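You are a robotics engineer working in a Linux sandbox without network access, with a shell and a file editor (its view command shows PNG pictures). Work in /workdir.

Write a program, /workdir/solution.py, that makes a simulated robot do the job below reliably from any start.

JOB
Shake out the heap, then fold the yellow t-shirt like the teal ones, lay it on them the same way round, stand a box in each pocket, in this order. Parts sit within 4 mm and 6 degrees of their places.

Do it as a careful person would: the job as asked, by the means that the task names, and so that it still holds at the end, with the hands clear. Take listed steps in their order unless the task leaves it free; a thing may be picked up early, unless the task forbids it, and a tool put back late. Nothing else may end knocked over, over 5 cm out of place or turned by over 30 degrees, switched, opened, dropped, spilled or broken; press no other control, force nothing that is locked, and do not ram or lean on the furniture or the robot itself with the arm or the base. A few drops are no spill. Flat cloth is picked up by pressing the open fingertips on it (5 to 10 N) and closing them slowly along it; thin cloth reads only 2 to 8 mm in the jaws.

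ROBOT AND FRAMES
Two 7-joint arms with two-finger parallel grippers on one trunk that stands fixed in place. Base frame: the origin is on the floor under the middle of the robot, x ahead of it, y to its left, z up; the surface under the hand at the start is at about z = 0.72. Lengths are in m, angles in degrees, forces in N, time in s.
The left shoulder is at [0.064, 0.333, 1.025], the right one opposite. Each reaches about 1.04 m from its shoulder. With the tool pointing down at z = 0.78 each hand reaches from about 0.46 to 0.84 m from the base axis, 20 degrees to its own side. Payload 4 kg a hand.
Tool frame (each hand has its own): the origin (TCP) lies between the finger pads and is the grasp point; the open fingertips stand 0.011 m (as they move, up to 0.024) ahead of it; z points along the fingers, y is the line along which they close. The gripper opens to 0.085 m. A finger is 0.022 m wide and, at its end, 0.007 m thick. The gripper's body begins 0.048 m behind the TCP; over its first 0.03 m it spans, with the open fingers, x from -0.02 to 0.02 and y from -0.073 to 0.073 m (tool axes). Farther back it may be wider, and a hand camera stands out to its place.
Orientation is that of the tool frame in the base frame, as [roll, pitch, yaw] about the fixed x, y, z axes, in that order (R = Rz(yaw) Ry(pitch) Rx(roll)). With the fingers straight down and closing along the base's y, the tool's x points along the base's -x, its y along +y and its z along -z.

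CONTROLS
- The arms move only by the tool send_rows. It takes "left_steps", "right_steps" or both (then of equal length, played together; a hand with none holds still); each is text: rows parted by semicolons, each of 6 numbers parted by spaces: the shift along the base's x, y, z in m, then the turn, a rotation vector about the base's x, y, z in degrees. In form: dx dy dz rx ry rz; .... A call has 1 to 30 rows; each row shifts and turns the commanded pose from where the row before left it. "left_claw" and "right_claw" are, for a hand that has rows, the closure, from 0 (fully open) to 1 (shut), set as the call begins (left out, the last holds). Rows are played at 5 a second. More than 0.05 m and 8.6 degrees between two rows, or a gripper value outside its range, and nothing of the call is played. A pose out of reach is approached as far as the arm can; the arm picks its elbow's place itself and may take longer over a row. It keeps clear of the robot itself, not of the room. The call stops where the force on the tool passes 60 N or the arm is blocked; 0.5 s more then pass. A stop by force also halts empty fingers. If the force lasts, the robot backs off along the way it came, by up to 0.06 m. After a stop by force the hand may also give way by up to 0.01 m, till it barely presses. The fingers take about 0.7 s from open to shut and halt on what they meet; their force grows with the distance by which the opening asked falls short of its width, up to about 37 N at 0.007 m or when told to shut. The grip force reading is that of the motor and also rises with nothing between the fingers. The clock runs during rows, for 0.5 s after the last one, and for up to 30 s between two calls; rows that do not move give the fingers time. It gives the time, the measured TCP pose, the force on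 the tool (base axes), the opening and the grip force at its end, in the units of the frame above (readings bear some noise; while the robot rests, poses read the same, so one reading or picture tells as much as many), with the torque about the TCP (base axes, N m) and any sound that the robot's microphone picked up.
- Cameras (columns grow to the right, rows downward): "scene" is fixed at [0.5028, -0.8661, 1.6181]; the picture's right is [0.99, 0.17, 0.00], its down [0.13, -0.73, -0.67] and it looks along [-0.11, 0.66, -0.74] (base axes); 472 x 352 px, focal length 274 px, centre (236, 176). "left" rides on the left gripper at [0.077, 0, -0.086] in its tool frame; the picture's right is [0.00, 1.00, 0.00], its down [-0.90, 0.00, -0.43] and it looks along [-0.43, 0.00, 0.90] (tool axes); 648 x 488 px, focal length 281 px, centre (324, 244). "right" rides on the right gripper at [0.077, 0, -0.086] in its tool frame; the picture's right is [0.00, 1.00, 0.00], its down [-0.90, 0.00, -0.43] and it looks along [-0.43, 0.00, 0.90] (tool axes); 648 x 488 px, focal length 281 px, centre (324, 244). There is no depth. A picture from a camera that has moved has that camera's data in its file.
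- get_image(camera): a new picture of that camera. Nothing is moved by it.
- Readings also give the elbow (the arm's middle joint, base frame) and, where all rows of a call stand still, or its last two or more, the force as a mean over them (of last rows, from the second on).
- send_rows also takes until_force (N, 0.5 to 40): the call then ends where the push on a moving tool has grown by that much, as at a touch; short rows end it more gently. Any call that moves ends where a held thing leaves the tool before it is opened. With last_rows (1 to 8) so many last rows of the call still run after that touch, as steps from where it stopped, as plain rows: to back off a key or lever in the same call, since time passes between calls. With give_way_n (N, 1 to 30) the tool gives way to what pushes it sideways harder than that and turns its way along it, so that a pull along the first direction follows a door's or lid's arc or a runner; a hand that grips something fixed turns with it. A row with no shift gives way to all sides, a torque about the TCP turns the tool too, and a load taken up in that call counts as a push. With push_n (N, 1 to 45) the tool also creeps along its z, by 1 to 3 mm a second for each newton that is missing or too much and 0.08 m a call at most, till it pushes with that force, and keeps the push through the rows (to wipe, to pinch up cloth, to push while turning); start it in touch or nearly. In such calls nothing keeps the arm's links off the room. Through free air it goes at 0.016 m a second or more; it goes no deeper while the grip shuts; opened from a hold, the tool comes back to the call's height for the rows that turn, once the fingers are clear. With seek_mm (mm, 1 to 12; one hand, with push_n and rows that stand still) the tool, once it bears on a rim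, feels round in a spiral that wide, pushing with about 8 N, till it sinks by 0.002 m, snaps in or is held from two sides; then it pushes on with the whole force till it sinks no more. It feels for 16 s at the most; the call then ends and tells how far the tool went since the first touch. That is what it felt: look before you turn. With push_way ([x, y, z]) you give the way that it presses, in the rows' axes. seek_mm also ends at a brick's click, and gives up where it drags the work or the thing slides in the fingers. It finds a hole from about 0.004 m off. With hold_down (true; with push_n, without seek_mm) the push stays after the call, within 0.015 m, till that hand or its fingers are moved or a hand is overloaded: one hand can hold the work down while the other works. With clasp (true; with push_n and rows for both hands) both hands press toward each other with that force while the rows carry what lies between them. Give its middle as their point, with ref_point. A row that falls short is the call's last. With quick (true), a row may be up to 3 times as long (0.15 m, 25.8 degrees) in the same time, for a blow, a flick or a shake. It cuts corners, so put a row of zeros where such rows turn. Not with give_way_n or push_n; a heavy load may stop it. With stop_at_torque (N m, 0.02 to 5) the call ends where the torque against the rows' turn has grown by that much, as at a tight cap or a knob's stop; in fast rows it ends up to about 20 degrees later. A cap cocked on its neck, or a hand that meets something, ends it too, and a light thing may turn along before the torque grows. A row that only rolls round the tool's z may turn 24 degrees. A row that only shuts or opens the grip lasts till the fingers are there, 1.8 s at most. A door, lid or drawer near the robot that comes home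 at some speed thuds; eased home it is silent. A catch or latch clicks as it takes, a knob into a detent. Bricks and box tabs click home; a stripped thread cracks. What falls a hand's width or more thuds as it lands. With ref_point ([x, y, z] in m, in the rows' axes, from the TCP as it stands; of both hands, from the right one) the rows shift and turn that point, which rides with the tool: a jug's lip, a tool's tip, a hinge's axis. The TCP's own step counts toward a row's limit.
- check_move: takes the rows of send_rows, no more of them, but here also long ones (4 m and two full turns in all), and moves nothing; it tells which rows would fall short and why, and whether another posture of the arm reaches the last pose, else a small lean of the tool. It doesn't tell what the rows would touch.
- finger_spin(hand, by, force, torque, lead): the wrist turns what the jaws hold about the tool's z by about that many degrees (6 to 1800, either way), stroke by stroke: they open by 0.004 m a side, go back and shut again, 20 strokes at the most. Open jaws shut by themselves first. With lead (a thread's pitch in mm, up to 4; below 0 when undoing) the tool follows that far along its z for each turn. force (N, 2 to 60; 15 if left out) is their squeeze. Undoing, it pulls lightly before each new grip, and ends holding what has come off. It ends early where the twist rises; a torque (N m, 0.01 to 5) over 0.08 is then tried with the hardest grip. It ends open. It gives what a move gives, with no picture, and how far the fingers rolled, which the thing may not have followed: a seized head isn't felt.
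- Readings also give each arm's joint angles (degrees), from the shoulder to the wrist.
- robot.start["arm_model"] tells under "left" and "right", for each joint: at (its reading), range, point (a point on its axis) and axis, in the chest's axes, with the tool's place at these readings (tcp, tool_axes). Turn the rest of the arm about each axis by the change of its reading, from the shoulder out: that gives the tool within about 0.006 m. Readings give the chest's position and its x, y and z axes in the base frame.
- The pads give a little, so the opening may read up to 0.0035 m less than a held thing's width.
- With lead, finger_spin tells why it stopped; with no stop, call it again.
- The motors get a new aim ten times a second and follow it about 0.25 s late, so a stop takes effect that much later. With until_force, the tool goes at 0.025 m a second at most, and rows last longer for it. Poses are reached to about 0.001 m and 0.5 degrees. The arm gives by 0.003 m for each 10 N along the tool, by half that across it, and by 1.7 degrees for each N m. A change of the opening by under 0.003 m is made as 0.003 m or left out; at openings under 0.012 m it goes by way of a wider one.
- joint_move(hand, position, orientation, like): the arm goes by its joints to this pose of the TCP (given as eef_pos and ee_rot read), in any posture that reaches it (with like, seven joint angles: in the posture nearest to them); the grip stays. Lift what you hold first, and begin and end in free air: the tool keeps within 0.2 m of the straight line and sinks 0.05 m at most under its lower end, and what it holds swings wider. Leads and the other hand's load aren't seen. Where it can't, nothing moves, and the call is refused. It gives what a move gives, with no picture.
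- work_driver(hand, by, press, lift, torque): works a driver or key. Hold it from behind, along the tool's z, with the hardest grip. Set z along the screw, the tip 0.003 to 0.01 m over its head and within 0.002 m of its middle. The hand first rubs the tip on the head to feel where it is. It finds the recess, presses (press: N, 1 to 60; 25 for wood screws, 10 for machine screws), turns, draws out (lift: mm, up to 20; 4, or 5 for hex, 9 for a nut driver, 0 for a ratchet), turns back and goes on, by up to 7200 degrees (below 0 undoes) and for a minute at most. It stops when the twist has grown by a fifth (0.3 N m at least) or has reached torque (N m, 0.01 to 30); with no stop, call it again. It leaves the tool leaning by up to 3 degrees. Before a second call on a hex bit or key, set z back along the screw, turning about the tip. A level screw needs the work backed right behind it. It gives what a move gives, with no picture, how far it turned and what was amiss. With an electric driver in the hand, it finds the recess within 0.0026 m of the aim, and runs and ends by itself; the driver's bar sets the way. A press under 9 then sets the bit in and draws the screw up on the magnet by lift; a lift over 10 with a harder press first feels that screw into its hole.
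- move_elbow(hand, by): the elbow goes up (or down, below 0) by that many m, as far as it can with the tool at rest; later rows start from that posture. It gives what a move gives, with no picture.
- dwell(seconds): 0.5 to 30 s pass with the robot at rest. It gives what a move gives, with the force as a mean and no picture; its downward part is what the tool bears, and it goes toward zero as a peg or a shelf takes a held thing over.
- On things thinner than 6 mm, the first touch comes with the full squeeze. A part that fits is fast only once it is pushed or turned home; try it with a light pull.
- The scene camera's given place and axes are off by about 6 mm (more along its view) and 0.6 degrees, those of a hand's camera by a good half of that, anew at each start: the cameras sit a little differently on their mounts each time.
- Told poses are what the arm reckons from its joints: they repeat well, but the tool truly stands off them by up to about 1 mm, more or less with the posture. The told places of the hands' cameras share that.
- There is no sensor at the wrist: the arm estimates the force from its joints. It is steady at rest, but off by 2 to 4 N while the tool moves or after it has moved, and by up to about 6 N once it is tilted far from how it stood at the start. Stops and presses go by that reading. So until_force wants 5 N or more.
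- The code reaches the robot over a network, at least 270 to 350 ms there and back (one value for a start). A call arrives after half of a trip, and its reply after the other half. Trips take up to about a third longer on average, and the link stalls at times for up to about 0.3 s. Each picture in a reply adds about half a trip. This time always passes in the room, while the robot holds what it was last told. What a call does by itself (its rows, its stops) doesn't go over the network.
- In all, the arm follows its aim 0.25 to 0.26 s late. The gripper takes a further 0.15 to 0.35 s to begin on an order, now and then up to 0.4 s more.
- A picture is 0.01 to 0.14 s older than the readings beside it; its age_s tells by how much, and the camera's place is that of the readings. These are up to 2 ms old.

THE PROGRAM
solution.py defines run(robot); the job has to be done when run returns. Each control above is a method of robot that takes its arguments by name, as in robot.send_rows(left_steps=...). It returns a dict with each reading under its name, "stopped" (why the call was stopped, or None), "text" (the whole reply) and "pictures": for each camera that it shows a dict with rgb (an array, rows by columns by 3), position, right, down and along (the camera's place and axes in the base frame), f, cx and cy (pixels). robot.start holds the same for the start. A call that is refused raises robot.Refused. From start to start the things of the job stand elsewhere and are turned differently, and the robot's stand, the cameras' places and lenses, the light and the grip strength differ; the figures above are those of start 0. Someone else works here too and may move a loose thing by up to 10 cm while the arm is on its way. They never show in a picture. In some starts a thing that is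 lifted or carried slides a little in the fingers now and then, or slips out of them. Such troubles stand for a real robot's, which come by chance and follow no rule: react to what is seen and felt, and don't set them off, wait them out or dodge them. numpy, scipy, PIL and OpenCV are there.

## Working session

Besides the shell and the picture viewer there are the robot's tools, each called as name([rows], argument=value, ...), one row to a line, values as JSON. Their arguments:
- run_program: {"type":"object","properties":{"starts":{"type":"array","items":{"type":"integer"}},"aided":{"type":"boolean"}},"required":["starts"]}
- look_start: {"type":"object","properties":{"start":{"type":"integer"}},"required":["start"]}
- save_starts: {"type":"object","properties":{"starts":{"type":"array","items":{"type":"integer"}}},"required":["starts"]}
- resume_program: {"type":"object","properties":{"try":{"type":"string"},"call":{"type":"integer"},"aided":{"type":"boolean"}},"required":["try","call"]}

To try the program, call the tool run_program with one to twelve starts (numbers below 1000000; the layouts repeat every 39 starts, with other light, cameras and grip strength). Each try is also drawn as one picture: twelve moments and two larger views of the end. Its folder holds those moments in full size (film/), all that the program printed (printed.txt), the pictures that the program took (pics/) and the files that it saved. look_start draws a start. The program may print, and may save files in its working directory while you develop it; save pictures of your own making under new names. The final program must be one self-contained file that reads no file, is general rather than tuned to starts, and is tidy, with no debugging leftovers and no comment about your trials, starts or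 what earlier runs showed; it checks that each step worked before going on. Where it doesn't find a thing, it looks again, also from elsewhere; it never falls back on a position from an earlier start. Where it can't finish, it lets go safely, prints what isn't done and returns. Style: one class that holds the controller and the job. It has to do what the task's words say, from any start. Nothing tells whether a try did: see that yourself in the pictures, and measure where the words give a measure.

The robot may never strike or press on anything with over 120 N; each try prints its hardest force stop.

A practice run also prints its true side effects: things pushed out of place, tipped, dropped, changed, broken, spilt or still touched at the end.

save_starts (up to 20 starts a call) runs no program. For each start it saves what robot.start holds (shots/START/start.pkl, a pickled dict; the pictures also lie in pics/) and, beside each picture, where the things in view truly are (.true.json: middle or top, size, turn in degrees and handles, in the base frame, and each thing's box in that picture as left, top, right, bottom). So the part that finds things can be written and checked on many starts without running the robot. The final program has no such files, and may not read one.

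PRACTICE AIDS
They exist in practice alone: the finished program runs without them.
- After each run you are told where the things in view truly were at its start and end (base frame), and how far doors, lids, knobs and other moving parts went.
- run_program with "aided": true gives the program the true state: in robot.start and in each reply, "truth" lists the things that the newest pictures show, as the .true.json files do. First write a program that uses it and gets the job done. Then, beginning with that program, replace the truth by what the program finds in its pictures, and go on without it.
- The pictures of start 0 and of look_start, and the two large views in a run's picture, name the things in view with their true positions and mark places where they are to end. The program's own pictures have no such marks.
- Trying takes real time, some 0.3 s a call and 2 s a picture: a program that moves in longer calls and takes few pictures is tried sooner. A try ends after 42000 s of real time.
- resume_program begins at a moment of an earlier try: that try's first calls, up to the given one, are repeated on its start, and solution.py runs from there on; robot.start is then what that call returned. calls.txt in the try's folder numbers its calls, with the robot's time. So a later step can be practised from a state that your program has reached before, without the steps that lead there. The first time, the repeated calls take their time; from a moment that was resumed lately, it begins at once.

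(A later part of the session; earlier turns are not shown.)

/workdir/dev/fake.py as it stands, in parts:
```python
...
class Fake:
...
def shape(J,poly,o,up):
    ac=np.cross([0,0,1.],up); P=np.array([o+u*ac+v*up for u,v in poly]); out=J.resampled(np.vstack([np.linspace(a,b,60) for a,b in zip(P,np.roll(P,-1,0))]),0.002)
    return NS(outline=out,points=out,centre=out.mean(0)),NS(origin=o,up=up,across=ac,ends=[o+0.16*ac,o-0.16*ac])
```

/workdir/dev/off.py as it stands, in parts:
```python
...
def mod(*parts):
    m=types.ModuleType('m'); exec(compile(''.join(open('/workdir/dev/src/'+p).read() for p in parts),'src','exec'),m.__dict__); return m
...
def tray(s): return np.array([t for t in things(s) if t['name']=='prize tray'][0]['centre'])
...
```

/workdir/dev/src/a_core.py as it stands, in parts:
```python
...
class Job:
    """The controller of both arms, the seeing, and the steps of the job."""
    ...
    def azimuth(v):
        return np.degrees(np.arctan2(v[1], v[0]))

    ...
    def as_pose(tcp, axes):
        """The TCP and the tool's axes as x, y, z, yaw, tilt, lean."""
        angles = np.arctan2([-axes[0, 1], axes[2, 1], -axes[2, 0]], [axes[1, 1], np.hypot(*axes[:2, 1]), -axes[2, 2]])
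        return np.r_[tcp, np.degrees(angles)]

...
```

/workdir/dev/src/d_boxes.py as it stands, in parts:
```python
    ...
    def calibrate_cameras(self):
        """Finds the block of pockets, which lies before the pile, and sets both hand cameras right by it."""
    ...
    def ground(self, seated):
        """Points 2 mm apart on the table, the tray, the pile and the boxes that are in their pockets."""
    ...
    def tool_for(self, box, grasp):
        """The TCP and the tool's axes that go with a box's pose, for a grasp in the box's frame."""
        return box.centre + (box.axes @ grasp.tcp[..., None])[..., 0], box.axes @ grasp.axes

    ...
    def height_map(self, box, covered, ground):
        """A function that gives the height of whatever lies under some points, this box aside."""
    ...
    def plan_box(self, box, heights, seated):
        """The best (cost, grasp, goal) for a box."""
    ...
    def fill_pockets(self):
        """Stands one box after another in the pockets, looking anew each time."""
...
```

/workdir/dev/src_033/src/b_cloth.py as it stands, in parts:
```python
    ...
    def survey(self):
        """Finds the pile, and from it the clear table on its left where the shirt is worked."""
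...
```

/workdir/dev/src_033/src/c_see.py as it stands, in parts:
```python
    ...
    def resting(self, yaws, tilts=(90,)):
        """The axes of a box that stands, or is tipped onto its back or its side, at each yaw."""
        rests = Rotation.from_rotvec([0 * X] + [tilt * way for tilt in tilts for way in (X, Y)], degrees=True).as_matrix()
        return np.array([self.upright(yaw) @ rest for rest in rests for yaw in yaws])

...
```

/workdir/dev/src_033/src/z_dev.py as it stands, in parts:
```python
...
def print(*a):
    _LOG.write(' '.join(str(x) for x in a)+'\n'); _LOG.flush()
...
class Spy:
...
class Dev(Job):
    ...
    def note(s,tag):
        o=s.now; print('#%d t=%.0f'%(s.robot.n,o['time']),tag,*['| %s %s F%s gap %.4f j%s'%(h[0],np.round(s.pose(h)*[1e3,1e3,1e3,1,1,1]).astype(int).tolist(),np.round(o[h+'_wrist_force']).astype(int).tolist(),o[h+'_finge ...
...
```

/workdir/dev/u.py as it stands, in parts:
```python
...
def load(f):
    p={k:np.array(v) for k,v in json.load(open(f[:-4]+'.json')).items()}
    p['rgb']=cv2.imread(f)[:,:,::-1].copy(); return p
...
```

```bash
cd /workdir/dev; cat > t13.py <<'E'
from fake import *
import json,time,glob
m=mod('a_core.py','b_cloth.py','c_see.py','d_boxes.py')
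X,Y,Z=np.eye(3)
cases=[(5,.16,-.29,21),(10,.14,-.30,159),(24,.15,-.3,20),(21,.15,-.3,0),(13,-.2,-.29,-21),(21,-.15,-.3,-3),(24,-.15,-.3,178)]
for s,dx,dy,yaw in cases:
  for kind in (1,2):
   for yw in (yaw,yaw+180):
    r=Fake(s); J=m.Job(r); r.J=J; t=tray(s); J.note=lambda *a:0
    J.collar=X; J.pile=np.array([t[0]+.057,t[1],m.PILE_TOP]); J.block=J.first_block=np.r_[J.pile[0]-.22,J.pile[1],m.POCKET_RIM,-90]
    seated=np.array([1,1,1,1,0],bool); ground=J.ground(seated)
    axes=J.resting([yw])[kind]; ext=abs(axes)@m.BOX/2
    c=np.array([t[0]+dx,t[1]+dy,.722+ext[2]])
    box=NS(centre=c,axes=axes); out=f'{s} kind {kind} {((c-t)*100).round()[:2]} top az {J.azimuth(axes[:,2]):.0f}:'
    for n in range(4):
        h=J.height_map(box,np.zeros(ground.shape[:2],bool),ground)
        cost,grasp,goal=J.plan_box(box,h,seated)
        P=[np.round(J.as_pose(*J.tool_for(b,grasp))*[1e3,1e3,1e3,1,1,1]).astype(int).tolist() for b in (box,goal)]
        out+=f' | {cost:.0f} w{grasp.width*1e3:.0f} {P[0][3:]}>{((goal.centre-t)*100).round()[:2]}{P[1][3:]}'
        if goal.pocket is not None or cost>600: break
        box=NS(centre=goal.centre,axes=goal.axes)
    print(out,'' if goal.pocket is not None and cost<600 else 'XXXX')
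E
time python3 t13.py; python3 - <<'E'
import json,glob
f=glob.glob('/workdir/shots/5/**/*scene*.true.json',recursive=True)[0]
T=json.load(open(f)); T=T['things'] if isinstance(T,dict) and 'things' in T else T
for q in T:
    if 'crate' in q['name'] or 'carton' in q['name'] or (q['name']=='wafer cube box' and q['tilt']>20) or 'tray' in q['name']: print({k:v for k,v in q.items() if k not in('box',)})
E
```

```text
5 kind 1 [ 16. -29.] top az -69: | 226 w48 [111, 0, -48]>[-10. -33.][30, 0, -48] | 135 w48 [30, 0, 30]>[-10. -33.][60, 0, -60] | 15 w48 [-120, 0, 0]>[-16.  -8.][-180, 0, 0] 
5 kind 1 [ 16. -29.] top az 111: | 121 w48 [111, 0, -48]>[-10. -33.][-150, 0, 42] | 14 w48 [-150, 0, 0]>[-16.  -8.][-180, 0, 0] 
5 kind 2 [ 16. -29.] top az 21: | 225 w34 [-159, 0, -36]>[-10. -33.][-150, 0, -36] | 37 w34 [30, 0, -54]>[-16.  -8.][90, 0, 36] 
5 kind 2 [ 16. -29.] top az -159: | 37 w34 [-159, 0, -42]>[-16.  -8.][90, 0, 48] 
10 kind 1 [ 14. -30.] top az 69: | 235 w48 [-111, 0, -12]>[-10. -33.][180, 0, -12] | 129 w48 [180, 0, 30]>[-10. -33.][60, 0, -60] | 15 w48 [-120, 0, 0]>[-16.  -8.][-180, 0, 0] 
10 kind 1 [ 14. -30.] top az -111: | 236 w48 [-111, 0, 12]>[-10. -33.][-150, 0, 12] | 135 w48 [30, 0, 30]>[-10. -33.][60, 0, -60] | 15 w48 [-120, 0, 0]>[-16.  -8.][-180, 0, 0] 
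10 kind 2 [ 14. -30.] top az 159: | 230 w34 [159, 0, -24]>[-10. -33.][-150, 0, -24] | 133 w34 [30, 0, 36]>[ -5. -33.][90, 0, -54] | 13 w48 [180, 0, 0]>[-16.  -8.][-180, 0, 0] 
10 kind 2 [ 14. -30.] top az -21: | 228 w34 [159, 0, -24]>[-10. -39.][180, 0, -24] | 130 w34 [180, 0, 30]>[-10. -33.][60, 0, -60] | 14 w48 [150, 0, 0]>[-16.  -8.][-180, 0, 0] 
24 kind 1 [ 15. -30.] top az -70: | 227 w48 [110, 0, -36]>[-10. -33.][-150, 0, -36] | 123 w48 [30, 0, -54]>[-10. -33.][-150, 0, 36] | 14 w48 [-150, 0, 0]>[-16.  -8.][-180, 0, 0] 
24 kind 1 [ 15. -30.] top az 110: | 123 w48 [110, 0, -42]>[-10. -33.][-150, 0, 48] | 14 w48 [-150, 0, 0]>[-16.  -8.][-180, 0, 0] 
24 kind 2 [ 15. -30.] top az 20: | 222 w34 [-160, 0, -54]>[-10. -33.][30, 0, -54] | 91 w34 [30, 0, 36]>[-16.  -8.][-90, 0, -54] 
24 kind 2 [ 15. -30.] top az -160: | 31 w34 [-160, 0, -54]>[-16.  -8.][90, 0, 36] 
21 kind 1 [ 15. -30.] top az -90: | 231 w48 [-90, 0, 24]>[ -5. -33.][-150, 0, 24] | 135 w48 [30, 0, 30]>[-10. -33.][60, 0, -60] | 15 w48 [-120, 0, 0]>[-16.  -8.][-180, 0, 0] 
21 kind 1 [ 15. -30.] top az 90: | 121 w48 [90, 0, -54]>[-10. -33.][-120, 0, 36] | 16 w48 [-120, 0, 0]>[-16.  -8.][-180, 0, 0] 
21 kind 2 [ 15. -30.] top az 0: | 233 w34 [180, 0, -24]>[ -5. -33.][30, 0, -24] | 136 w34 [30, 0, 30]>[-10. -33.][60, 0, -60] | 14 w48 [150, 0, 0]>[-16.  -8.][-180, 0, 0] 
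21 kind 2 [ 15. -30.] top az 180: | 31 w34 [180, 0, -54]>[-16.  -8.][90, 0, 36] 
13 kind 1 [-20. -29.] top az -111: | 238 w48 [-111, 0, -6]>[ -5. -33.][-150, 0, -6] | 135 w48 [30, 0, 30]>[ -5. -39.][60, 0, -60] | 18 w48 [-120, 0, 6]>[-16.  -8.][-180, 0, 6] 
13 kind 1 [-20. -29.] top az 69: | 149 w48 [-111, 0, 36]>[ -5. -33.][60, 0, -54] | 18 w48 [-120, 0, 6]>[-16.  -8.][-180, 0, 6] 
13 kind 2 [-20. -29.] top az -21: | 128 w34 [159, 0, 36]>[ -5. -33.][60, 0, -54] | 17 w48 [150, 0, 6]>[-16.  -8.][-180, 0, 6] 
13 kind 2 [-20. -29.] top az 159: | 225 w34 [159, 0, 36]>[ -5. -33.][-150, 0, 36] | 136 w34 [30, 0, 30]>[ -5. -39.][60, 0, -60] | 17 w48 [150, 0, 6]>[-16.  -8.][-180, 0, 6] 
21 kind 1 [-15. -30.] top az -93: | 231 w48 [-93, 0, 24]>[ -5. -33.][-150, 0, 24] | 135 w48 [30, 0, 30]>[-10. -33.][60, 0, -60] | 15 w48 [-120, 0, 0]>[-16.  -8.][-180, 0, 0] 
21 kind 1 [-15. -30.] top az 87: | 231 w48 [87, 0, -24]>[ -0. -33.][180, 0, -24] | 137 w48 [0, 0, 30]>[-10. -33.][60, 0, -60] | 15 w48 [-120, 0, 0]>[-16.  -8.][-180, 0, 0] 
21 kind 2 [-15. -30.] top az -3: | 204 w34 [177, 0, 30]>[-10. -33.][60, 0, -60] | 14 w48 [150, 0, 0]>[-16.  -8.][-180, 0, 0] 
21 kind 2 [-15. -30.] top az 177: | 228 w34 [177, 0, 24]>[ -5. -33.][-150, 0, 24] | 136 w34 [30, 0, 30]>[-10. -33.][60, 0, -60] | 14 w48 [150, 0, 0]>[-16.  -8.][-180, 0, 0] 
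24 kind 1 [-15. -30.] top az 88: | 231 w48 [88, 0, -24]>[ -5. -33.][180, 0, -24] | 137 w48 [0, 0, 30]>[-10. -33.][60, 0, -60] | 15 w48 [-120, 0, 0]>[-16.  -8.][-180, 0, 0] 
24 kind 1 [-15. -30.] top az -92: | 231 w48 [88, 0, -24]>[-10. -33.][180, 0, -24] | 129 w48 [180, 0, 30]>[-10. -33.][60, 0, -60] | 15 w48 [-120, 0, 0]>[-16.  -8.][-180, 0, 0] 
24 kind 2 [-15. -30.] top az 178: | 224 w34 [178, 0, 36]>[-10. -33.][-150, 0, 36] | 91 w34 [30, 0, 36]>[-16.  -8.][-90, 0, -54] 
24 kind 2 [-15. -30.] top az -2: | 85 w34 [178, 0, 36]>[-16.  -8.][-90, 0, -54] 
{'name': 'wafer cube box', 'centre': [0.723, -0.572, 0.737], 'size': [0.048, 0.034, 0.062], 'yaw': 21.0, 'tilt': 90, 'foot_top_z': [0.72, 0.754]}
{'name': 'left full carton flap', 'centre': [0.634, -0.805, 1.122], 'handles': [[0.631, -0.787, 1.085]], 'moves': 'turns', 'axis': [-1.0, -0.08, 0.0], 'pivot': [0.635, -0.832, 1.17], 'now': 243.0, 'shut_open': [0.0, 190.0]}
{'name': 'prize tray', 'centre': [0.56, -0.28, 0.733], 'size': [0.25, 0.39, 0.026], 'yaw': -90.0, 'tilt': 0, 'foot_top_z': [0.72, 0.746]}
{'name': 'near empty carton flap', 'centre': [0.879, -0.185, 1.004], 'handles': [[0.846, -0.17, 0.983]], 'moves': 'turns', 'axis': [0.03, -1.0, 0.0], 'pivot': [0.916, -0.168, 1.024], 'now': 212.0, 'shut_open': [0.0, 190.0]}
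real	0m42.291s
user	0m41.860s
sys	0m0.129s
```

```bash
cd /workdir/dev; cat > src/x9.py <<'E'
def run(robot):
    j=Dev(Spy(robot)); j.v={}; print('real',time.time())
    try:
        j.survey(); j.calibrate_cameras(); j.fill_pockets(); print('BOXES')
    except j.Failed as e: print('FAILED',e)
    j.note('end'); print('real',time.time())
E
./mk.sh a_core.py b_cloth.py c_see.py d_boxes.py z_dev.py x9.py
```

```text
(no output)
```

run_program(starts=[5,7,10,12,13,18,21,24,30,34,6,31], aided=true)

```text
start 5: the program ran to its end; ended at 515 s after 284 calls; force stops 0; side effects: none; picture: runs/034_start5/film.png
truly, at the start (base frame, m): yellow t-shirt middle [0.831, 0.514, 0.752], its own corners (two of the hem, then the upper outer ends) [[0.812, 0.437, 0.721], [0.826, 0.509, 0.721], [0.94, 0.532, 0.721], [0.741, 0.485, 0.721]], the middle of its top edge [0.878, 0.588, 0.725], 21% lying open; wafer cube box middle [0.408, -0.51, 0.757], turned 65.0 degrees; wafer cube box middle [0.493, -0.485, 0.757], turned 15.0 degrees; wafer cube box middle [0.558, -0.494, 0.757], turned -80.0 degrees; wafer cube box middle [0.623, -0.485, 0.757], turned -84.0 degrees; wafer cube box middle [0.723, -0.572, 0.737], turned 21.0 degrees; cubes board middle [0.552, -0.495, 0.723], turned -82.0 degrees; left full carton flap middle [0.634, -0.805, 1.122], turned to 243.0 degrees (shut 0.0, open 190.0); folded teal t-shirt middle [0.617, -0.278, 0.755], turned -90.0 degrees; strawberry wafer multipack middle [0.901, -0.506, 0.977], turned 87.0 degrees; prize tray middle [0.56, -0.28, 0.733], turned -90.0 degrees; folded teal t-shirt middle [0.62, -0.282, 0.734], turned -90.0 degrees; pandan wafer multipack middle [0.888, -0.721, 0.889], turned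 87.0 degrees; near empty carton flap middle [0.879, -0.185, 1.004], turned to 212.0 degrees (shut 0.0, open 190.0); strawberry wafer multipack middle [0.967, -0.508, 0.977], turned 87.0 degrees
truly, at the end (base frame, m): yellow t-shirt middle [0.831, 0.514, 0.752], its own corners (two of the hem, then the upper outer ends) [[0.812, 0.437, 0.721], [0.826, 0.509, 0.721], [0.94, 0.532, 0.721], [0.741, 0.485, 0.721]], the middle of its top edge [0.878, 0.588, 0.725], 21% lying open; wafer cube box middle [0.398, -0.201, 0.755], turned 90.0 degrees; wafer cube box middle [0.455, -0.241, 0.755], turned 90.0 degrees; wafer cube box middle [0.397, -0.281, 0.755], turned -90.0 degrees; wafer cube box middle [0.454, -0.319, 0.755], turned -90.0 degrees; wafer cube box middle [0.397, -0.361, 0.755], turned -90.0 degrees; prize tray middle [0.56, -0.28, 0.733], turned -90.0 degrees; folded teal t-shirt middle [0.617, -0.279, 0.755], turned -90.0 degrees; folded teal t-shirt middle [0.62, -0.282, 0.734], turned -90.0 degrees; cubes board middle [0.552, -0.495, 0.723], turned -82.0 degrees; barcode reader power key middle [0.43, 0.562, 0.763], slid to -0.0 (shut 0.0, open 0.002); barcode reader clear key middle [0.416, 0.538, 0.763], slid to -0.0 (shut 0.0, open 0.002); barcode reader middle [0.44, 0.54, 0.742], turned -30.0 degrees; orange wafer pack middle [0.452, 0.738, 0.752], turned 3.0 degrees; chocolate wafer pack middle [0.45, 0.74, 0.731], turned -2.0 degrees; strawberry wafer pack middle [0.62, 0.685, 0.731], turned -86.0 degrees
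truly, parts that move: left full carton flap turns from 0 (shut) to 190 (open) degrees: 243 at the start, 243 to 243 on the way, 243 at the end; near empty carton flap turns from 0 (shut) to 190 (open) degrees: 212 at the start, 212 to 212 on the way, 212 at the end; barcode reader power key slides from 0 (shut) to 2 (open) mm: -0 at the start, -0 to -0 on the way, -0 at the end; barcode reader clear key slides from 0 (shut) to 2 (open) mm: -0 at the start, -0 to -0 on the way, -0 at the end

start 7: the program ran to its end; ended at 717 s after 323 calls; force stops 0; side effects: none; picture: runs/034_start7/film.png
truly, at the start (base frame, m): yellow t-shirt middle [0.708, 0.423, 0.752], its own corners (two of the hem, then the upper outer ends) [[0.705, 0.343, 0.721], [0.704, 0.416, 0.721], [0.811, 0.463, 0.721], [0.626, 0.375, 0.721]], the middle of its top edge [0.739, 0.504, 0.725], 20% lying open; wafer cube box middle [0.27, -0.57, 0.756], turned -13.0 degrees; wafer cube box middle [0.358, -0.609, 0.757], turned 75.0 degrees; wafer cube box middle [0.536, -0.608, 0.757], turned 72.0 degrees; wafer cube box middle [0.44, -0.68, 0.737], turned -170.0 degrees; wafer cube box middle [0.635, -0.583, 0.755], turned 21.0 degrees; cubes board middle [0.45, -0.575, 0.723], turned -90.0 degrees; folded teal t-shirt middle [0.517, -0.378, 0.755], turned -90.0 degrees; folded teal t-shirt middle [0.52, -0.382, 0.734], turned -90.0 degrees; prize tray middle [0.46, -0.38, 0.733], turned -90.0 degrees; strawberry wafer multipack middle [0.801, -0.606, 0.977], turned 87.0 degrees; pandan wafer multipack middle [0.801, -0.609, 0.889], turned 87.0 degrees; left full carton flap middle [0.534, -0.905, 1.122], turned to 243.0 degrees (shut 0.0, open 190.0); near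 empty carton flap middle [0.779, -0.285, 1.004], turned to 212.0 degrees (shut 0.0, open 190.0); strawberry wafer multipack middle [0.867, -0.608, 0.977], turned 87.0 degrees; strawberry wafer multipack middle [0.867, -0.615, 0.889], turned 87.0 degrees
truly, at the end (base frame, m): yellow t-shirt middle [0.708, 0.423, 0.752], its own corners (two of the hem, then the upper outer ends) [[0.705, 0.343, 0.721], [0.704, 0.416, 0.721], [0.811, 0.463, 0.721], [0.626, 0.375, 0.721]], the middle of its top edge [0.739, 0.504, 0.725], 20% lying open; wafer cube box middle [0.297, -0.3, 0.755], turned 89.0 degrees; wafer cube box middle [0.353, -0.341, 0.755], turned 91.0 degrees; wafer cube box middle [0.297, -0.38, 0.755], turned 90.0 degrees; wafer cube box middle [0.297, -0.46, 0.755], turned 89.0 degrees; wafer cube box middle [0.355, -0.42, 0.755], turned 90.0 degrees; prize tray middle [0.46, -0.38, 0.733], turned -90.0 degrees; cubes board middle [0.45, -0.575, 0.723], turned -90.0 degrees; folded teal t-shirt middle [0.517, -0.379, 0.755], turned -90.0 degrees; folded teal t-shirt middle [0.52, -0.382, 0.734], turned -90.0 degrees; barcode reader middle [0.34, 0.44, 0.742], turned -30.0 degrees; orange wafer pack middle [0.352, 0.638, 0.752], turned 3.0 degrees; strawberry wafer pack middle [0.52, 0.585, 0.731], turned -86.0 degrees; chocolate wafer pack middle [0.35, 0.64, 0.731], turned -2.0 degrees; sponge middle [0.65, 0.64, 0.736], turned -20.0 degrees
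truly, parts that move: left full carton flap turns from 0 (shut) to 190 (open) degrees: 243 at the start, 243 to 243 on the way, 243 at the end; near empty carton flap turns from 0 (shut) to 190 (open) degrees: 212 at the start, 212 to 212 on the way, 212 at the end; cardboard liner flap turns from 0 (shut) to 93 (open) degrees: 93 at the start, 93 to 93 on the way, 93 at the end

start 10: the program ran to its end; ended at 465 s after 241 calls; force stops 0; side effects: none; picture: runs/034_start10/film.png
truly, at the start (base frame, m): yellow t-shirt middle [0.809, 0.505, 0.752], its own corners (two of the hem, then the upper outer ends) [[0.804, 0.426, 0.721], [0.805, 0.499, 0.721], [0.913, 0.542, 0.721], [0.726, 0.459, 0.721]], the middle of its top edge [0.842, 0.586, 0.725], 21% lying open; wafer cube box middle [0.386, -0.465, 0.757], turned 10.0 degrees; wafer cube box middle [0.476, -0.496, 0.757], turned 44.0 degrees; wafer cube box middle [0.556, -0.475, 0.757], turned -88.0 degrees; wafer cube box middle [0.626, -0.5, 0.757], turned -83.0 degrees; wafer cube box middle [0.702, -0.576, 0.737], turned 159.0 degrees; prize tray middle [0.56, -0.28, 0.733], turned -90.0 degrees; cubes board middle [0.55, -0.475, 0.723], turned -90.0 degrees; folded teal t-shirt middle [0.617, -0.278, 0.755], turned -90.0 degrees; folded teal t-shirt middle [0.62, -0.282, 0.734], turned -90.0 degrees; left full carton flap middle [0.634, -0.805, 1.122], turned to 243.0 degrees (shut 0.0, open 190.0); strawberry wafer multipack middle [0.901, -0.506, 0.977], turned 87.0 degrees
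truly, at the end (base frame, m): yellow t-shirt middle [0.809, 0.505, 0.752], its own corners (two of the hem, then the upper outer ends) [[0.804, 0.426, 0.721], [0.805, 0.499, 0.721], [0.913, 0.542, 0.721], [0.726, 0.459, 0.721]], the middle of its top edge [0.842, 0.586, 0.725], 21% lying open; wafer cube box middle [0.396, -0.2, 0.755], turned 90.0 degrees; wafer cube box middle [0.455, -0.24, 0.755], turned 90.0 degrees; wafer cube box middle [0.396, -0.28, 0.755], turned -91.0 degrees; wafer cube box middle [0.454, -0.32, 0.755], turned -90.0 degrees; wafer cube box middle [0.398, -0.36, 0.755], turned 90.0 degrees; prize tray middle [0.56, -0.28, 0.733], turned -90.0 degrees; cubes board middle [0.55, -0.475, 0.723], turned -90.0 degrees; folded teal t-shirt middle [0.617, -0.278, 0.755], turned -90.0 degrees; folded teal t-shirt middle [0.62, -0.282, 0.734], turned -90.0 degrees; barcode reader middle [0.44, 0.54, 0.742], turned -30.0 degrees; orange wafer pack middle [0.452, 0.738, 0.752], turned 3.0 degrees; chocolate wafer pack middle [0.45, 0.74, 0.731], turned -2.0 degrees; strawberry wafer pack middle [0.62, 0.685, 0.731], turned -86.0 degrees
truly, parts that move: left full carton flap turns from 0 (shut) to 190 (open) degrees: 243 at the start, 243 to 243 on the way, 243 at the end; near empty carton flap turns from 0 (shut) to 190 (open) degrees: 212 at the start, 212 to 212 on the way, 212 at the end

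start 12: the program ran to its end; ended at 709 s after 320 calls; force stops 0; side effects: none; picture: runs/034_start12/film.png
truly, at the start (base frame, m): yellow t-shirt middle [0.75, 0.55, 0.752], its own corners (two of the hem, then the upper outer ends) [[0.76, 0.471, 0.721], [0.747, 0.543, 0.721], [0.845, 0.606, 0.721], [0.677, 0.49, 0.721]], the middle of its top edge [0.767, 0.636, 0.725], 21% lying open; wafer cube box middle [0.374, -0.425, 0.757], turned -92.0 degrees; wafer cube box middle [0.44, -0.425, 0.757], turned -90.0 degrees; wafer cube box middle [0.505, -0.4, 0.757], turned 142.0 degrees; wafer cube box middle [0.478, -0.525, 0.737], turned -26.0 degrees; wafer cube box middle [0.577, -0.408, 0.757], turned -49.0 degrees; folded teal t-shirt middle [0.567, -0.228, 0.755], turned -90.0 degrees; cubes board middle [0.5, -0.425, 0.723], turned -90.0 degrees; folded teal t-shirt middle [0.57, -0.232, 0.734], turned -90.0 degrees; prize tray middle [0.51, -0.23, 0.733], turned -90.0 degrees; near empty carton flap middle [0.829, -0.135, 1.004], turned to 212.0 degrees (shut 0.0, open 190.0); pandan wafer multipack middle [0.851, -0.459, 0.889], turned 87.0 degrees
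truly, at the end (base frame, m): yellow t-shirt middle [0.75, 0.55, 0.752], its own corners (two of the hem, then the upper outer ends) [[0.76, 0.471, 0.721], [0.747, 0.543, 0.721], [0.845, 0.606, 0.721], [0.677, 0.49, 0.721]], the middle of its top edge [0.767, 0.636, 0.725], 21% lying open; wafer cube box middle [0.348, -0.15, 0.755], turned -89.0 degrees; wafer cube box middle [0.405, -0.189, 0.755], turned -90.0 degrees; wafer cube box middle [0.347, -0.23, 0.755], turned -91.0 degrees; wafer cube box middle [0.348, -0.309, 0.755], turned -91.0 degrees; wafer cube box middle [0.404, -0.269, 0.755], turned -90.0 degrees; prize tray middle [0.51, -0.23, 0.733], turned -90.0 degrees; cubes board middle [0.5, -0.425, 0.723], turned -90.0 degrees; folded teal t-shirt middle [0.567, -0.228, 0.755], turned -90.0 degrees; folded teal t-shirt middle [0.571, -0.232, 0.734], turned -90.0 degrees; barcode reader middle [0.39, 0.59, 0.742], turned -30.0 degrees; orange wafer pack middle [0.402, 0.788, 0.752], turned 3.0 degrees; chocolate wafer pack middle [0.4, 0.79, 0.731], turned -2.0 degrees; strawberry wafer pack middle [0.57, 0.735, 0.731], turned -86.0 degrees
truly, parts that move: near empty carton flap turns from 0 (shut) to 190 (open) degrees: 212 at the start, 212 to 212 on the way, 212 at the end; barcode reader power key slides from 0 (shut) to 2 (open) mm: -0 at the start, -0 to -0 on the way, -0 at the end; barcode reader clear key slides from 0 (shut) to 2 (open) mm: -0 at the start, -0 to -0 on the way, -0 at the end

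start 13: the program ran to its end; ended at 1490 s after 563 calls; force stops 0; side effects: none; picture: runs/034_start13/film.png
truly, at the start (base frame, m): yellow t-shirt middle [0.721, 0.595, 0.752], its own corners (two of the hem, then the upper outer ends) [[0.752, 0.521, 0.721], [0.72, 0.587, 0.721], [0.798, 0.674, 0.721], [0.667, 0.517, 0.721]], the middle of its top edge [0.715, 0.682, 0.725], 21% lying open; wafer cube box middle [0.261, -0.519, 0.737], turned -21.0 degrees; wafer cube box middle [0.387, -0.472, 0.757], turned -70.0 degrees; wafer cube box middle [0.456, -0.425, 0.757], turned -88.0 degrees; wafer cube box middle [0.516, -0.447, 0.757], turned 49.0 degrees; wafer cube box middle [0.613, -0.474, 0.757], turned 109.0 degrees; left full carton flap middle [0.534, -0.755, 1.122], turned to 243.0 degrees (shut 0.0, open 190.0); near empty carton flap middle [0.779, -0.134, 1.004], turned to 212.0 degrees (shut 0.0, open 190.0); cubes board middle [0.45, -0.425, 0.723], turned -90.0 degrees; strawberry wafer multipack middle [0.801, -0.456, 0.977], turned 87.0 degrees; pandan wafer multipack middle [0.801, -0.458, 0.889], turned 87.0 degrees; folded teal t-shirt middle [0.517, -0.228, 0.755], turned -90.0 degrees; strawberry wafer multipack middle [0.867, -0.458, 0.977], turned 87.0 degrees; pandan wafer multipack middle [0.788, -0.67, 0.889], turned 87.0 degrees; folded teal t-shirt middle [0.52, -0.232, 0.734], turned -90.0 degrees; prize tray middle [0.46, -0.23, 0.733], turned -90.0 degrees
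truly, at the end (base frame, m): yellow t-shirt middle [0.721, 0.595, 0.752], its own corners (two of the hem, then the upper outer ends) [[0.752, 0.521, 0.721], [0.72, 0.587, 0.721], [0.798, 0.674, 0.721], [0.667, 0.517, 0.721]], the middle of its top edge [0.715, 0.682, 0.725], 21% lying open; wafer cube box middle [0.261, -0.519, 0.737], turned -21.0 degrees; wafer cube box middle [0.297, -0.15, 0.755], turned 90.0 degrees; wafer cube box middle [0.354, -0.27, 0.755], turned -89.0 degrees; wafer cube box middle [0.354, -0.191, 0.755], turned 92.0 degrees; wafer cube box middle [0.296, -0.229, 0.755], turned -90.0 degrees; barcode reader middle [0.34, 0.59, 0.742], turned -30.0 degrees; cubes board middle [0.45, -0.425, 0.723], turned -90.0 degrees; orange wafer pack middle [0.352, 0.788, 0.752], turned 3.0 degrees; strawberry wafer pack middle [0.52, 0.735, 0.731], turned -86.0 degrees; chocolate wafer pack middle [0.35, 0.79, 0.731], turned -2.0 degrees; prize tray middle [0.46, -0.23, 0.733], turned -90.0 degrees
truly, parts that move: left full carton flap turns from 0 (shut) to 190 (open) degrees: 243 at the start, 243 to 243 on the way, 243 at the end; near empty carton flap turns from 0 (shut) to 190 (open) degrees: 212 at the start, 212 to 212 on the way, 212 at the end; cardboard liner flap turns from 0 (shut) to 93 (open) degrees: 93 at the start, 93 to 93 on the way, 93 at the end

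start 18: the program ran to its end; ended at 506 s after 268 calls; force stops 0; side effects: none; picture: runs/034_start18/film.png
truly, at the start (base frame, m): yellow t-shirt middle [0.817, 0.534, 0.752], its own corners (two of the hem, then the upper outer ends) [[0.799, 0.457, 0.721], [0.812, 0.529, 0.721], [0.926, 0.554, 0.721], [0.728, 0.503, 0.721]], the middle of its top edge [0.863, 0.609, 0.725], 21% lying open; wafer cube box middle [0.39, -0.463, 0.757], turned -47.0 degrees; wafer cube box middle [0.49, -0.475, 0.757], turned -90.0 degrees; wafer cube box middle [0.546, -0.58, 0.737], turned -13.0 degrees; wafer cube box middle [0.544, -0.452, 0.757], turned 87.0 degrees; wafer cube box middle [0.638, -0.492, 0.757], turned -153.0 degrees; cubes board middle [0.55, -0.475, 0.723], turned -90.0 degrees; prize tray middle [0.56, -0.28, 0.733], turned -90.0 degrees; folded teal t-shirt middle [0.617, -0.278, 0.755], turned -90.0 degrees; folded teal t-shirt middle [0.62, -0.282, 0.734], turned -90.0 degrees
truly, at the end (base frame, m): yellow t-shirt middle [0.817, 0.534, 0.752], its own corners (two of the hem, then the upper outer ends) [[0.799, 0.457, 0.721], [0.812, 0.529, 0.721], [0.926, 0.554, 0.721], [0.728, 0.503, 0.721]], the middle of its top edge [0.863, 0.609, 0.725], 21% lying open; wafer cube box middle [0.398, -0.2, 0.755], turned -90.0 degrees; wafer cube box middle [0.397, -0.281, 0.755], turned -90.0 degrees; wafer cube box middle [0.397, -0.36, 0.755], turned -89.0 degrees; wafer cube box middle [0.455, -0.241, 0.755], turned 91.0 degrees; wafer cube box middle [0.455, -0.321, 0.755], turned -90.0 degrees; prize tray middle [0.561, -0.28, 0.733], turned -90.0 degrees; cubes board middle [0.55, -0.475, 0.723], turned -90.0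 degrees; folded teal t-shirt middle [0.618, -0.279, 0.755], turned -90.0 degrees; folded teal t-shirt middle [0.621, -0.282, 0.734], turned -90.0 degrees; barcode reader middle [0.44, 0.54, 0.742], turned -30.0 degrees; orange wafer pack middle [0.452, 0.738, 0.752], turned 3.0 degrees; chocolate wafer pack middle [0.45, 0.74, 0.731], turned -2.0 degrees; strawberry wafer pack middle [0.62, 0.685, 0.731], turned -86.0 degrees
truly, parts that move: near empty carton flap turns from 0 (shut) to 190 (open) degrees: 212 at the start, 212 to 212 on the way, 212 at the end; left full carton flap turns from 0 (shut) to 190 (open) degrees: 243 at the start, 243 to 243 on the way, 243 at the end; cardboard liner flap turns from 0 (shut) to 93 (open) degrees: 93 at the start, 93 to 93 on the way, 93 at the end

start 21: the program ran to its end; ended at 558 s after 300 calls; force stops 0; side effects: none; picture: runs/034_start21/film.png
truly, at the start (base frame, m): yellow t-shirt middle [0.704, 0.183, 0.752], its own corners (two of the hem, then the upper outer ends) [[0.716, 0.104, 0.721], [0.701, 0.176, 0.721], [0.797, 0.242, 0.721], [0.632, 0.121, 0.721]], the middle of its top edge [0.718, 0.269, 0.725], 21% lying open; wafer cube box middle [0.324, -0.775, 0.757], turned -92.0 degrees; wafer cube box middle [0.307, -0.88, 0.737], turned -3.0 degrees; wafer cube box middle [0.456, -0.804, 0.757], turned -74.0 degrees; wafer cube box middle [0.522, -0.775, 0.757], turned -92.0 degrees; wafer cube box middle [0.381, -0.782, 0.757], turned -114.0 degrees; cubes board middle [0.45, -0.775, 0.723], turned -90.0 degrees; prize tray middle [0.46, -0.58, 0.733], turned -90.0 degrees; folded teal t-shirt middle [0.517, -0.578, 0.755], turned -90.0 degrees; folded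 teal t-shirt middle [0.52, -0.582, 0.734], turned -90.0 degrees
truly, at the end (base frame, m): yellow t-shirt middle [0.704, 0.183, 0.752], its own corners (two of the hem, then the upper outer ends) [[0.716, 0.104, 0.721], [0.701, 0.176, 0.721], [0.797, 0.242, 0.721], [0.632, 0.121, 0.721]], the middle of its top edge [0.718, 0.269, 0.725], 21% lying open; wafer cube box middle [0.298, -0.5, 0.755], turned -90.0 degrees; wafer cube box middle [0.298, -0.659, 0.755], turned -89.0 degrees; wafer cube box middle [0.298, -0.58, 0.755], turned -90.0 degrees; wafer cube box middle [0.355, -0.62, 0.755], turned -90.0 degrees; wafer cube box middle [0.355, -0.539, 0.755], turned -89.0 degrees; prize tray middle [0.461, -0.58, 0.733], turned -90.0 degrees; cubes board middle [0.45, -0.775, 0.723], turned -90.0 degrees; folded teal t-shirt middle [0.518, -0.578, 0.755], turned -90.0 degrees; folded teal t-shirt middle [0.521, -0.582, 0.734], turned -90.0 degrees; barcode reader middle [0.34, 0.24, 0.742], turned -30.0 degrees; orange wafer pack middle [0.352, 0.438, 0.752], turned 3.0 degrees; strawberry wafer pack middle [0.52, 0.385, 0.731], turned -86.0 degrees; chocolate wafer pack middle [0.35, 0.44, 0.731], turned -2.0 degrees; sponge middle [0.65, 0.44, 0.736], turned -20.0 degrees
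truly, parts that move: near empty carton flap turns from 0 (shut) to 190 (open) degrees: 212 at the start, 212 to 212 on the way, 212 at the end; left full carton flap turns from 0 (shut) to 190 (open) degrees: 243 at the start, 243 to 243 on the way, 243 at the end

start 24: the program ran to its end; ended at 749 s after 407 calls; force stops 0; side effects: none; picture: runs/034_start24/film.png
truly, at the start (base frame, m): yellow t-shirt middle [0.799, 0.408, 0.752], its own corners (two of the hem, then the upper outer ends) [[0.806, 0.328, 0.721], [0.796, 0.401, 0.721], [0.896, 0.46, 0.721], [0.723, 0.35, 0.721]], the middle of its top edge [0.819, 0.493, 0.725], 21% lying open; wafer cube box middle [0.413, -0.679, 0.737], turned 178.0 degrees; wafer cube box middle [0.544, -0.675, 0.737], turned 177.0 degrees; wafer cube box middle [0.556, -0.563, 0.757], turned -133.0 degrees; wafer cube box middle [0.622, -0.575, 0.757], turned -92.0 degrees; wafer cube box middle [0.694, -0.611, 0.757], turned -60.0 degrees; prize tray middle [0.56, -0.38, 0.733], turned -90.0 degrees; folded teal t-shirt middle [0.617, -0.378, 0.755], turned -90.0 degrees; cubes board middle [0.55, -0.575, 0.723], turned -90.0 degrees; folded teal t-shirt middle [0.62, -0.382, 0.734], turned -90.0 degrees
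truly, at the end (base frame, m): yellow t-shirt middle [0.799, 0.408, 0.752], its own corners (two of the hem, then the upper outer ends) [[0.806, 0.328, 0.721], [0.796, 0.401, 0.721], [0.896, 0.46, 0.721], [0.723, 0.35, 0.721]], the middle of its top edge [0.819, 0.493, 0.725], 21% lying open; wafer cube box middle [0.398, -0.46, 0.755], turned 91.0 degrees; wafer cube box middle [0.455, -0.421, 0.755], turned 90.0 degrees; wafer cube box middle [0.398, -0.301, 0.755], turned -89.0 degrees; wafer cube box middle [0.455, -0.34, 0.755], turned -88.0 degrees; wafer cube box middle [0.398, -0.381, 0.755], turned -90.0 degrees; prize tray middle [0.561, -0.38, 0.733], turned -90.0 degrees; cubes board middle [0.55, -0.575, 0.723], turned -90.0 degrees; folded teal t-shirt middle [0.618, -0.378, 0.755], turned -90.0 degrees; folded teal t-shirt middle [0.621, -0.382, 0.734], turned -90.0 degrees; barcode reader middle [0.44, 0.44, 0.742], turned -30.0 degrees; orange wafer pack middle [0.452, 0.638, 0.752], turned 3.0 degrees; chocolate wafer pack middle [0.45, 0.64, 0.731], turned -2.0 degrees; strawberry wafer pack middle [0.62, 0.585, 0.731], turned -86.0 degrees
truly, parts that move: near empty carton flap turns from 0 (shut) to 190 (open) degrees: 212 at the start, 212 to 212 on the way, 212 at the end; left full carton flap turns from 0 (shut) to 190 (open) degrees: 243 at the start, 243 to 243 on the way, 243 at the end; cardboard liner flap turns from 0 (shut) to 93 (open) degrees: 93 at the start, 93 to 93 on the way, 93 at the end

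start 30: the program ran to its end; ended at 729 s after 332 calls; force stops 0; side effects: none; picture: runs/034_start30/film.png
truly, at the start (base frame, m): yellow t-shirt middle [0.692, 0.518, 0.752], its own corners (two of the hem, then the upper outer ends) [[0.696, 0.439, 0.721], [0.688, 0.511, 0.721], [0.79, 0.568, 0.721], [0.615, 0.463, 0.721]], the middle of its top edge [0.714, 0.602, 0.725], 21% lying open; wafer cube box middle [0.306, -0.55, 0.757], turned -19.0 degrees; wafer cube box middle [0.39, -0.525, 0.757], turned -90.0 degrees; wafer cube box middle [0.479, -0.511, 0.757], turned -65.0 degrees; wafer cube box middle [0.55, -0.501, 0.757], turned 55.0 degrees; wafer cube box middle [0.43, -0.631, 0.737], turned 0.0 degrees; pandan wafer multipack middle [0.801, -0.558, 0.889], turned 87.0 degrees; cubes board middle [0.45, -0.525, 0.723], turned -90.0 degrees; folded teal t-shirt middle [0.517, -0.328, 0.755], turned -90.0 degrees; left full carton flap middle [0.534, -0.855, 1.122], turned to 243.0 degrees (shut 0.0, open 190.0); folded teal t-shirt middle [0.52, -0.332, 0.734], turned -90.0 degrees; pandan wafer multipack middle [0.788, -0.77, 0.889], turned 87.0 degrees; prize tray middle [0.46, -0.33, 0.733], turned -90.0 degrees; near empty carton flap middle [0.779, -0.234, 1.004], turned to 212.0 degrees (shut 0.0, open 190.0); pandan wafer multipack middle [0.854, -0.775, 0.889], turned 87.0 degrees; blue crate middle [0.926, -0.711, 1.022], turned -93.0 degrees
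truly, at the end (base frame, m): yellow t-shirt middle [0.692, 0.518, 0.752], its own corners (two of the hem, then the upper outer ends) [[0.696, 0.439, 0.721], [0.688, 0.511, 0.721], [0.79, 0.568, 0.721], [0.615, 0.463, 0.721]], the middle of its top edge [0.714, 0.602, 0.725], 21% lying open; wafer cube box middle [0.355, -0.29, 0.755], turned -90.0 degrees; wafer cube box middle [0.356, -0.37, 0.755], turned -90.0 degrees; wafer cube box middle [0.299, -0.25, 0.755], turned -90.0 degrees; wafer cube box middle [0.298, -0.33, 0.755], turned 89.0 degrees; wafer cube box middle [0.299, -0.41, 0.755], turned -90.0 degrees; prize tray middle [0.461, -0.33, 0.733], turned -90.0 degrees; cubes board middle [0.45, -0.525, 0.723], turned -90.0 degrees; folded teal t-shirt middle [0.518, -0.328, 0.755], turned -90.0 degrees; folded teal t-shirt middle [0.521, -0.332, 0.734], turned -91.0 degrees; barcode reader middle [0.34, 0.49, 0.742], turned -30.0 degrees; orange wafer pack middle [0.352, 0.688, 0.752], turned 3.0 degrees; strawberry wafer pack middle [0.52, 0.635, 0.731], turned -86.0 degrees; chocolate wafer pack middle [0.35, 0.69, 0.731], turned -2.0 degrees; sponge middle [0.65, 0.69, 0.736], turned -20.0 degrees
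truly, parts that move: left full carton flap turns from 0 (shut) to 190 (open) degrees: 243 at the start, 243 to 243 on the way, 243 at the end; near empty carton flap turns from 0 (shut) to 190 (open) degrees: 212 at the start, 212 to 212 on the way, 212 at the end

start 34: the program ran to its end; ended at 648 s after 314 calls; force stops 0; side effects: none; picture: runs/034_start34/film.png
truly, at the start (base frame, m): yellow t-shirt middle [0.762, 0.557, 0.752], its own corners (two of the hem, then the upper outer ends) [[0.77, 0.478, 0.721], [0.759, 0.55, 0.721], [0.858, 0.612, 0.721], [0.688, 0.498, 0.721]], the middle of its top edge [0.78, 0.643, 0.725], 21% lying open; wafer cube box middle [0.382, -0.525, 0.737], turned 20.0 degrees; wafer cube box middle [0.44, -0.425, 0.757], turned -90.0 degrees; wafer cube box middle [0.49, -0.459, 0.757], turned 95.0 degrees; wafer cube box middle [0.572, -0.425, 0.757], turned -92.0 degrees; wafer cube box middle [0.678, -0.408, 0.756], turned -41.0 degrees; folded teal t-shirt middle [0.567, -0.228, 0.755], turned -90.0 degrees; folded teal t-shirt middle [0.57, -0.232, 0.734], turned -90.0 degrees; cubes board middle [0.5, -0.425, 0.723], turned -90.0 degrees; prize tray middle [0.51, -0.23, 0.733], turned -90.0 degrees; strawberry wafer multipack middle [0.851, -0.456, 0.977], turned 87.0 degrees; pandan wafer multipack middle [0.851, -0.459, 0.889], turned 87.0 degrees; near empty carton flap middle [0.829, -0.135, 1.004], turned to 212.0 degrees (shut 0.0, open 190.0); strawberry wafer multipack middle [0.917, -0.458, 0.977], turned 87.0 degrees; left full carton flap middle [0.584, -0.755, 1.122], turned to 243.0 degrees (shut 0.0, open 190.0)
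truly, at the end (base frame, m): yellow t-shirt middle [0.762, 0.557, 0.752], its own corners (two of the hem, then the upper outer ends) [[0.77, 0.478, 0.721], [0.759, 0.55, 0.721], [0.858, 0.612, 0.721], [0.688, 0.498, 0.721]], the middle of its top edge [0.78, 0.643, 0.725], 21% lying open; wafer cube box middle [0.347, -0.31, 0.755], turned -90.0 degrees; wafer cube box middle [0.348, -0.15, 0.755], turned -90.0 degrees; wafer cube box middle [0.406, -0.19, 0.755], turned 90.0 degrees; wafer cube box middle [0.347, -0.231, 0.755], turned -90.0 degrees; wafer cube box middle [0.406, -0.27, 0.755], turned 90.0 degrees; prize tray middle [0.511, -0.23, 0.733], turned -90.0 degrees; cubes board middle [0.5, -0.425, 0.723], turned -90.0 degrees; folded teal t-shirt middle [0.568, -0.229, 0.755], turned -90.0 degrees; folded teal t-shirt middle [0.571, -0.232, 0.734], turned -90.0 degrees; barcode reader power key middle [0.38, 0.612, 0.763], slid to -0.0 (shut 0.0, open 0.002); barcode reader middle [0.39, 0.59, 0.742], turned -30.0 degrees; orange wafer pack middle [0.402, 0.788, 0.752], turned 3.0 degrees; chocolate wafer pack middle [0.4, 0.79, 0.731], turned -2.0 degrees; strawberry wafer pack middle [0.57, 0.735, 0.731], turned -86.0 degrees
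truly, parts that move: near empty carton flap turns from 0 (shut) to 190 (open) degrees: 212 at the start, 212 to 212 on the way, 212 at the end; left full carton flap turns from 0 (shut) to 190 (open) degrees: 243 at the start, 243 to 243 on the way, 243 at the end; barcode reader power key slides from 0 (shut) to 2 (open) mm: -0 at the start, -0 to -0 on the way, -0 at the end; cardboard liner flap turns from 0 (shut) to 93 (open) degrees: 93 at the start, 93 to 93 on the way, 93 at the end

start 6: the program ran to its end; ended at 659 s after 274 calls; force stops 0; side effects: none; picture: runs/034_start6/film.png
truly, at the start (base frame, m): yellow t-shirt middle [0.674, 0.443, 0.752], its own corners (two of the hem, then the upper outer ends) [[0.704, 0.369, 0.721], [0.673, 0.435, 0.721], [0.752, 0.521, 0.721], [0.619, 0.366, 0.721]], the middle of its top edge [0.67, 0.53, 0.725], 21% lying open; wafer cube box middle [0.258, -0.601, 0.757], turned 153.0 degrees; wafer cube box middle [0.339, -0.578, 0.757], turned 79.0 degrees; wafer cube box middle [0.408, -0.596, 0.757], turned -90.0 degrees; wafer cube box middle [0.478, -0.634, 0.757], turned -107.0 degrees; wafer cube box middle [0.54, -0.601, 0.757], turned -92.0 degrees; strawberry wafer multipack middle [0.751, -0.606, 0.977], turned 87.0 degrees; pandan wafer multipack middle [0.751, -0.609, 0.889], turned 87.0 degrees; cubes board middle [0.402, -0.596, 0.723], turned -92.0 degrees; folded teal t-shirt middle [0.467, -0.378, 0.755], turned -90.0 degrees; strawberry wafer multipack middle [0.817, -0.608, 0.977], turned 87.0 degrees; folded teal t-shirt middle [0.47, -0.382, 0.734], turned -90.0 degrees; near empty carton flap middle [0.729, -0.285, 1.004], turned to 212.0 degrees (shut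 0.0, open 190.0); pandan wafer multipack middle [0.738, -0.82, 0.889], turned 87.0 degrees; prize tray middle [0.41, -0.38, 0.733], turned -90.0 degrees; strawberry wafer multipack middle [0.883, -0.614, 0.977], turned 87.0 degrees
truly, at the end (base frame, m): yellow t-shirt middle [0.674, 0.443, 0.752], its own corners (two of the hem, then the upper outer ends) [[0.704, 0.369, 0.721], [0.673, 0.435, 0.721], [0.752, 0.521, 0.721], [0.619, 0.366, 0.721]], the middle of its top edge [0.67, 0.53, 0.725], 21% lying open; wafer cube box middle [0.304, -0.339, 0.755], turned 90.0 degrees; wafer cube box middle [0.248, -0.3, 0.755], turned 90.0 degrees; wafer cube box middle [0.247, -0.38, 0.755], turned -90.0 degrees; wafer cube box middle [0.304, -0.421, 0.755], turned -89.0 degrees; wafer cube box middle [0.247, -0.46, 0.755], turned -91.0 degrees; prize tray middle [0.41, -0.38, 0.733], turned -90.0 degrees; cubes board middle [0.402, -0.596, 0.723], turned -92.0 degrees; folded teal t-shirt middle [0.467, -0.378, 0.755], turned -90.0 degrees; folded teal t-shirt middle [0.47, -0.382, 0.734], turned -90.0 degrees; strawberry wafer pack middle [0.47, 0.585, 0.731], turned -86.0 degrees; barcode reader middle [0.29, 0.44, 0.742], turned -30.0 degrees; sponge middle [0.6, 0.64, 0.736], turned -20.0 degrees
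truly, parts that move: near empty carton flap turns from 0 (shut) to 190 (open) degrees: 212 at the start, 212 to 212 on the way, 212 at the end; left full carton flap turns from 0 (shut) to 190 (open) degrees: 243 at the start, 243 to 243 on the way, 243 at the end

start 31: the program ran to its end; ended at 586 s after 242 calls; force stops 0; side effects: none; picture: runs/034_start31/film.png
truly, at the start (base frame, m): yellow t-shirt middle [0.692, 0.436, 0.752], its own corners (two of the hem, then the upper outer ends) [[0.703, 0.357, 0.721], [0.689, 0.429, 0.721], [0.785, 0.494, 0.721], [0.62, 0.374, 0.721]], the middle of its top edge [0.707, 0.522, 0.725], 20% lying open; wafer cube box middle [0.561, -0.554, 0.757], turned -103.0 degrees; wafer cube box middle [0.345, -0.546, 0.757], turned 21.0 degrees; wafer cube box middle [0.237, -0.558, 0.757], turned -6.0 degrees; wafer cube box middle [0.416, -0.621, 0.757], turned 19.0 degrees; wafer cube box middle [0.573, -0.622, 0.757], turned 166.0 degrees; strawberry wafer multipack middle [0.751, -0.606, 0.977], turned 87.0 degrees; cubes board middle [0.405, -0.578, 0.723], turned -91.0 degrees; pandan wafer multipack middle [0.751, -0.609, 0.889], turned 87.0 degrees; folded teal t-shirt middle [0.467, -0.378, 0.755], turned -90.0 degrees; strawberry wafer multipack middle [0.817, -0.608, 0.977], turned 87.0 degrees; folded teal t-shirt middle [0.47, -0.382, 0.734], turned -90.0 degrees; pandan wafer multipack middle [0.738, -0.82, 0.889], turned 87.0 degrees; prize tray middle [0.41, -0.38, 0.733], turned -90.0 degrees; near empty carton flap middle [0.729, -0.285, 1.004], turned to 212.0 degrees (shut 0.0, open 190.0); strawberry wafer multipack middle [0.883, -0.614, 0.977], turned 87.0 degrees
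truly, at the end (base frame, m): yellow t-shirt middle [0.692, 0.436, 0.752], its own corners (two of the hem, then the upper outer ends) [[0.703, 0.357, 0.721], [0.689, 0.429, 0.721], [0.785, 0.494, 0.721], [0.62, 0.374, 0.721]], the middle of its top edge [0.707, 0.522, 0.725], 20% lying open; wafer cube box middle [0.246, -0.46, 0.755], turned 91.0 degrees; wafer cube box middle [0.247, -0.3, 0.755], turned 90.0 degrees; wafer cube box middle [0.304, -0.34, 0.755], turned -90.0 degrees; wafer cube box middle [0.304, -0.42, 0.755], turned 90.0 degrees; wafer cube box middle [0.247, -0.38, 0.755], turned 90.0 degrees; prize tray middle [0.41, -0.38, 0.733], turned -90.0 degrees; cubes board middle [0.405, -0.578, 0.723], turned -91.0 degrees; folded teal t-shirt middle [0.467, -0.379, 0.755], turned -90.0 degrees; folded teal t-shirt middle [0.47, -0.382, 0.734], turned -90.0 degrees; strawberry wafer pack middle [0.47, 0.585, 0.731], turned -86.0 degrees; barcode reader middle [0.29, 0.44, 0.742], turned -30.0 degrees; orange wafer pack middle [0.302, 0.638, 0.752], turned 3.0 degrees; chocolate wafer pack middle [0.3, 0.64, 0.731], turned -2.0 degrees; sponge middle [0.6, 0.64, 0.736], turned -20.0 degrees
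truly, parts that move: near empty carton flap turns from 0 (shut) to 190 (open) degrees: 212 at the start, 212 to 212 on the way, 212 at the end; cardboard liner flap turns from 0 (shut) to 93 (open) degrees: 93 at the start, 93 to 93 on the way, 93 at the end; left full carton flap turns from 0 (shut) to 190 (open) degrees: 243 at the start, 243 to 243 on the way, 243 at the end
```

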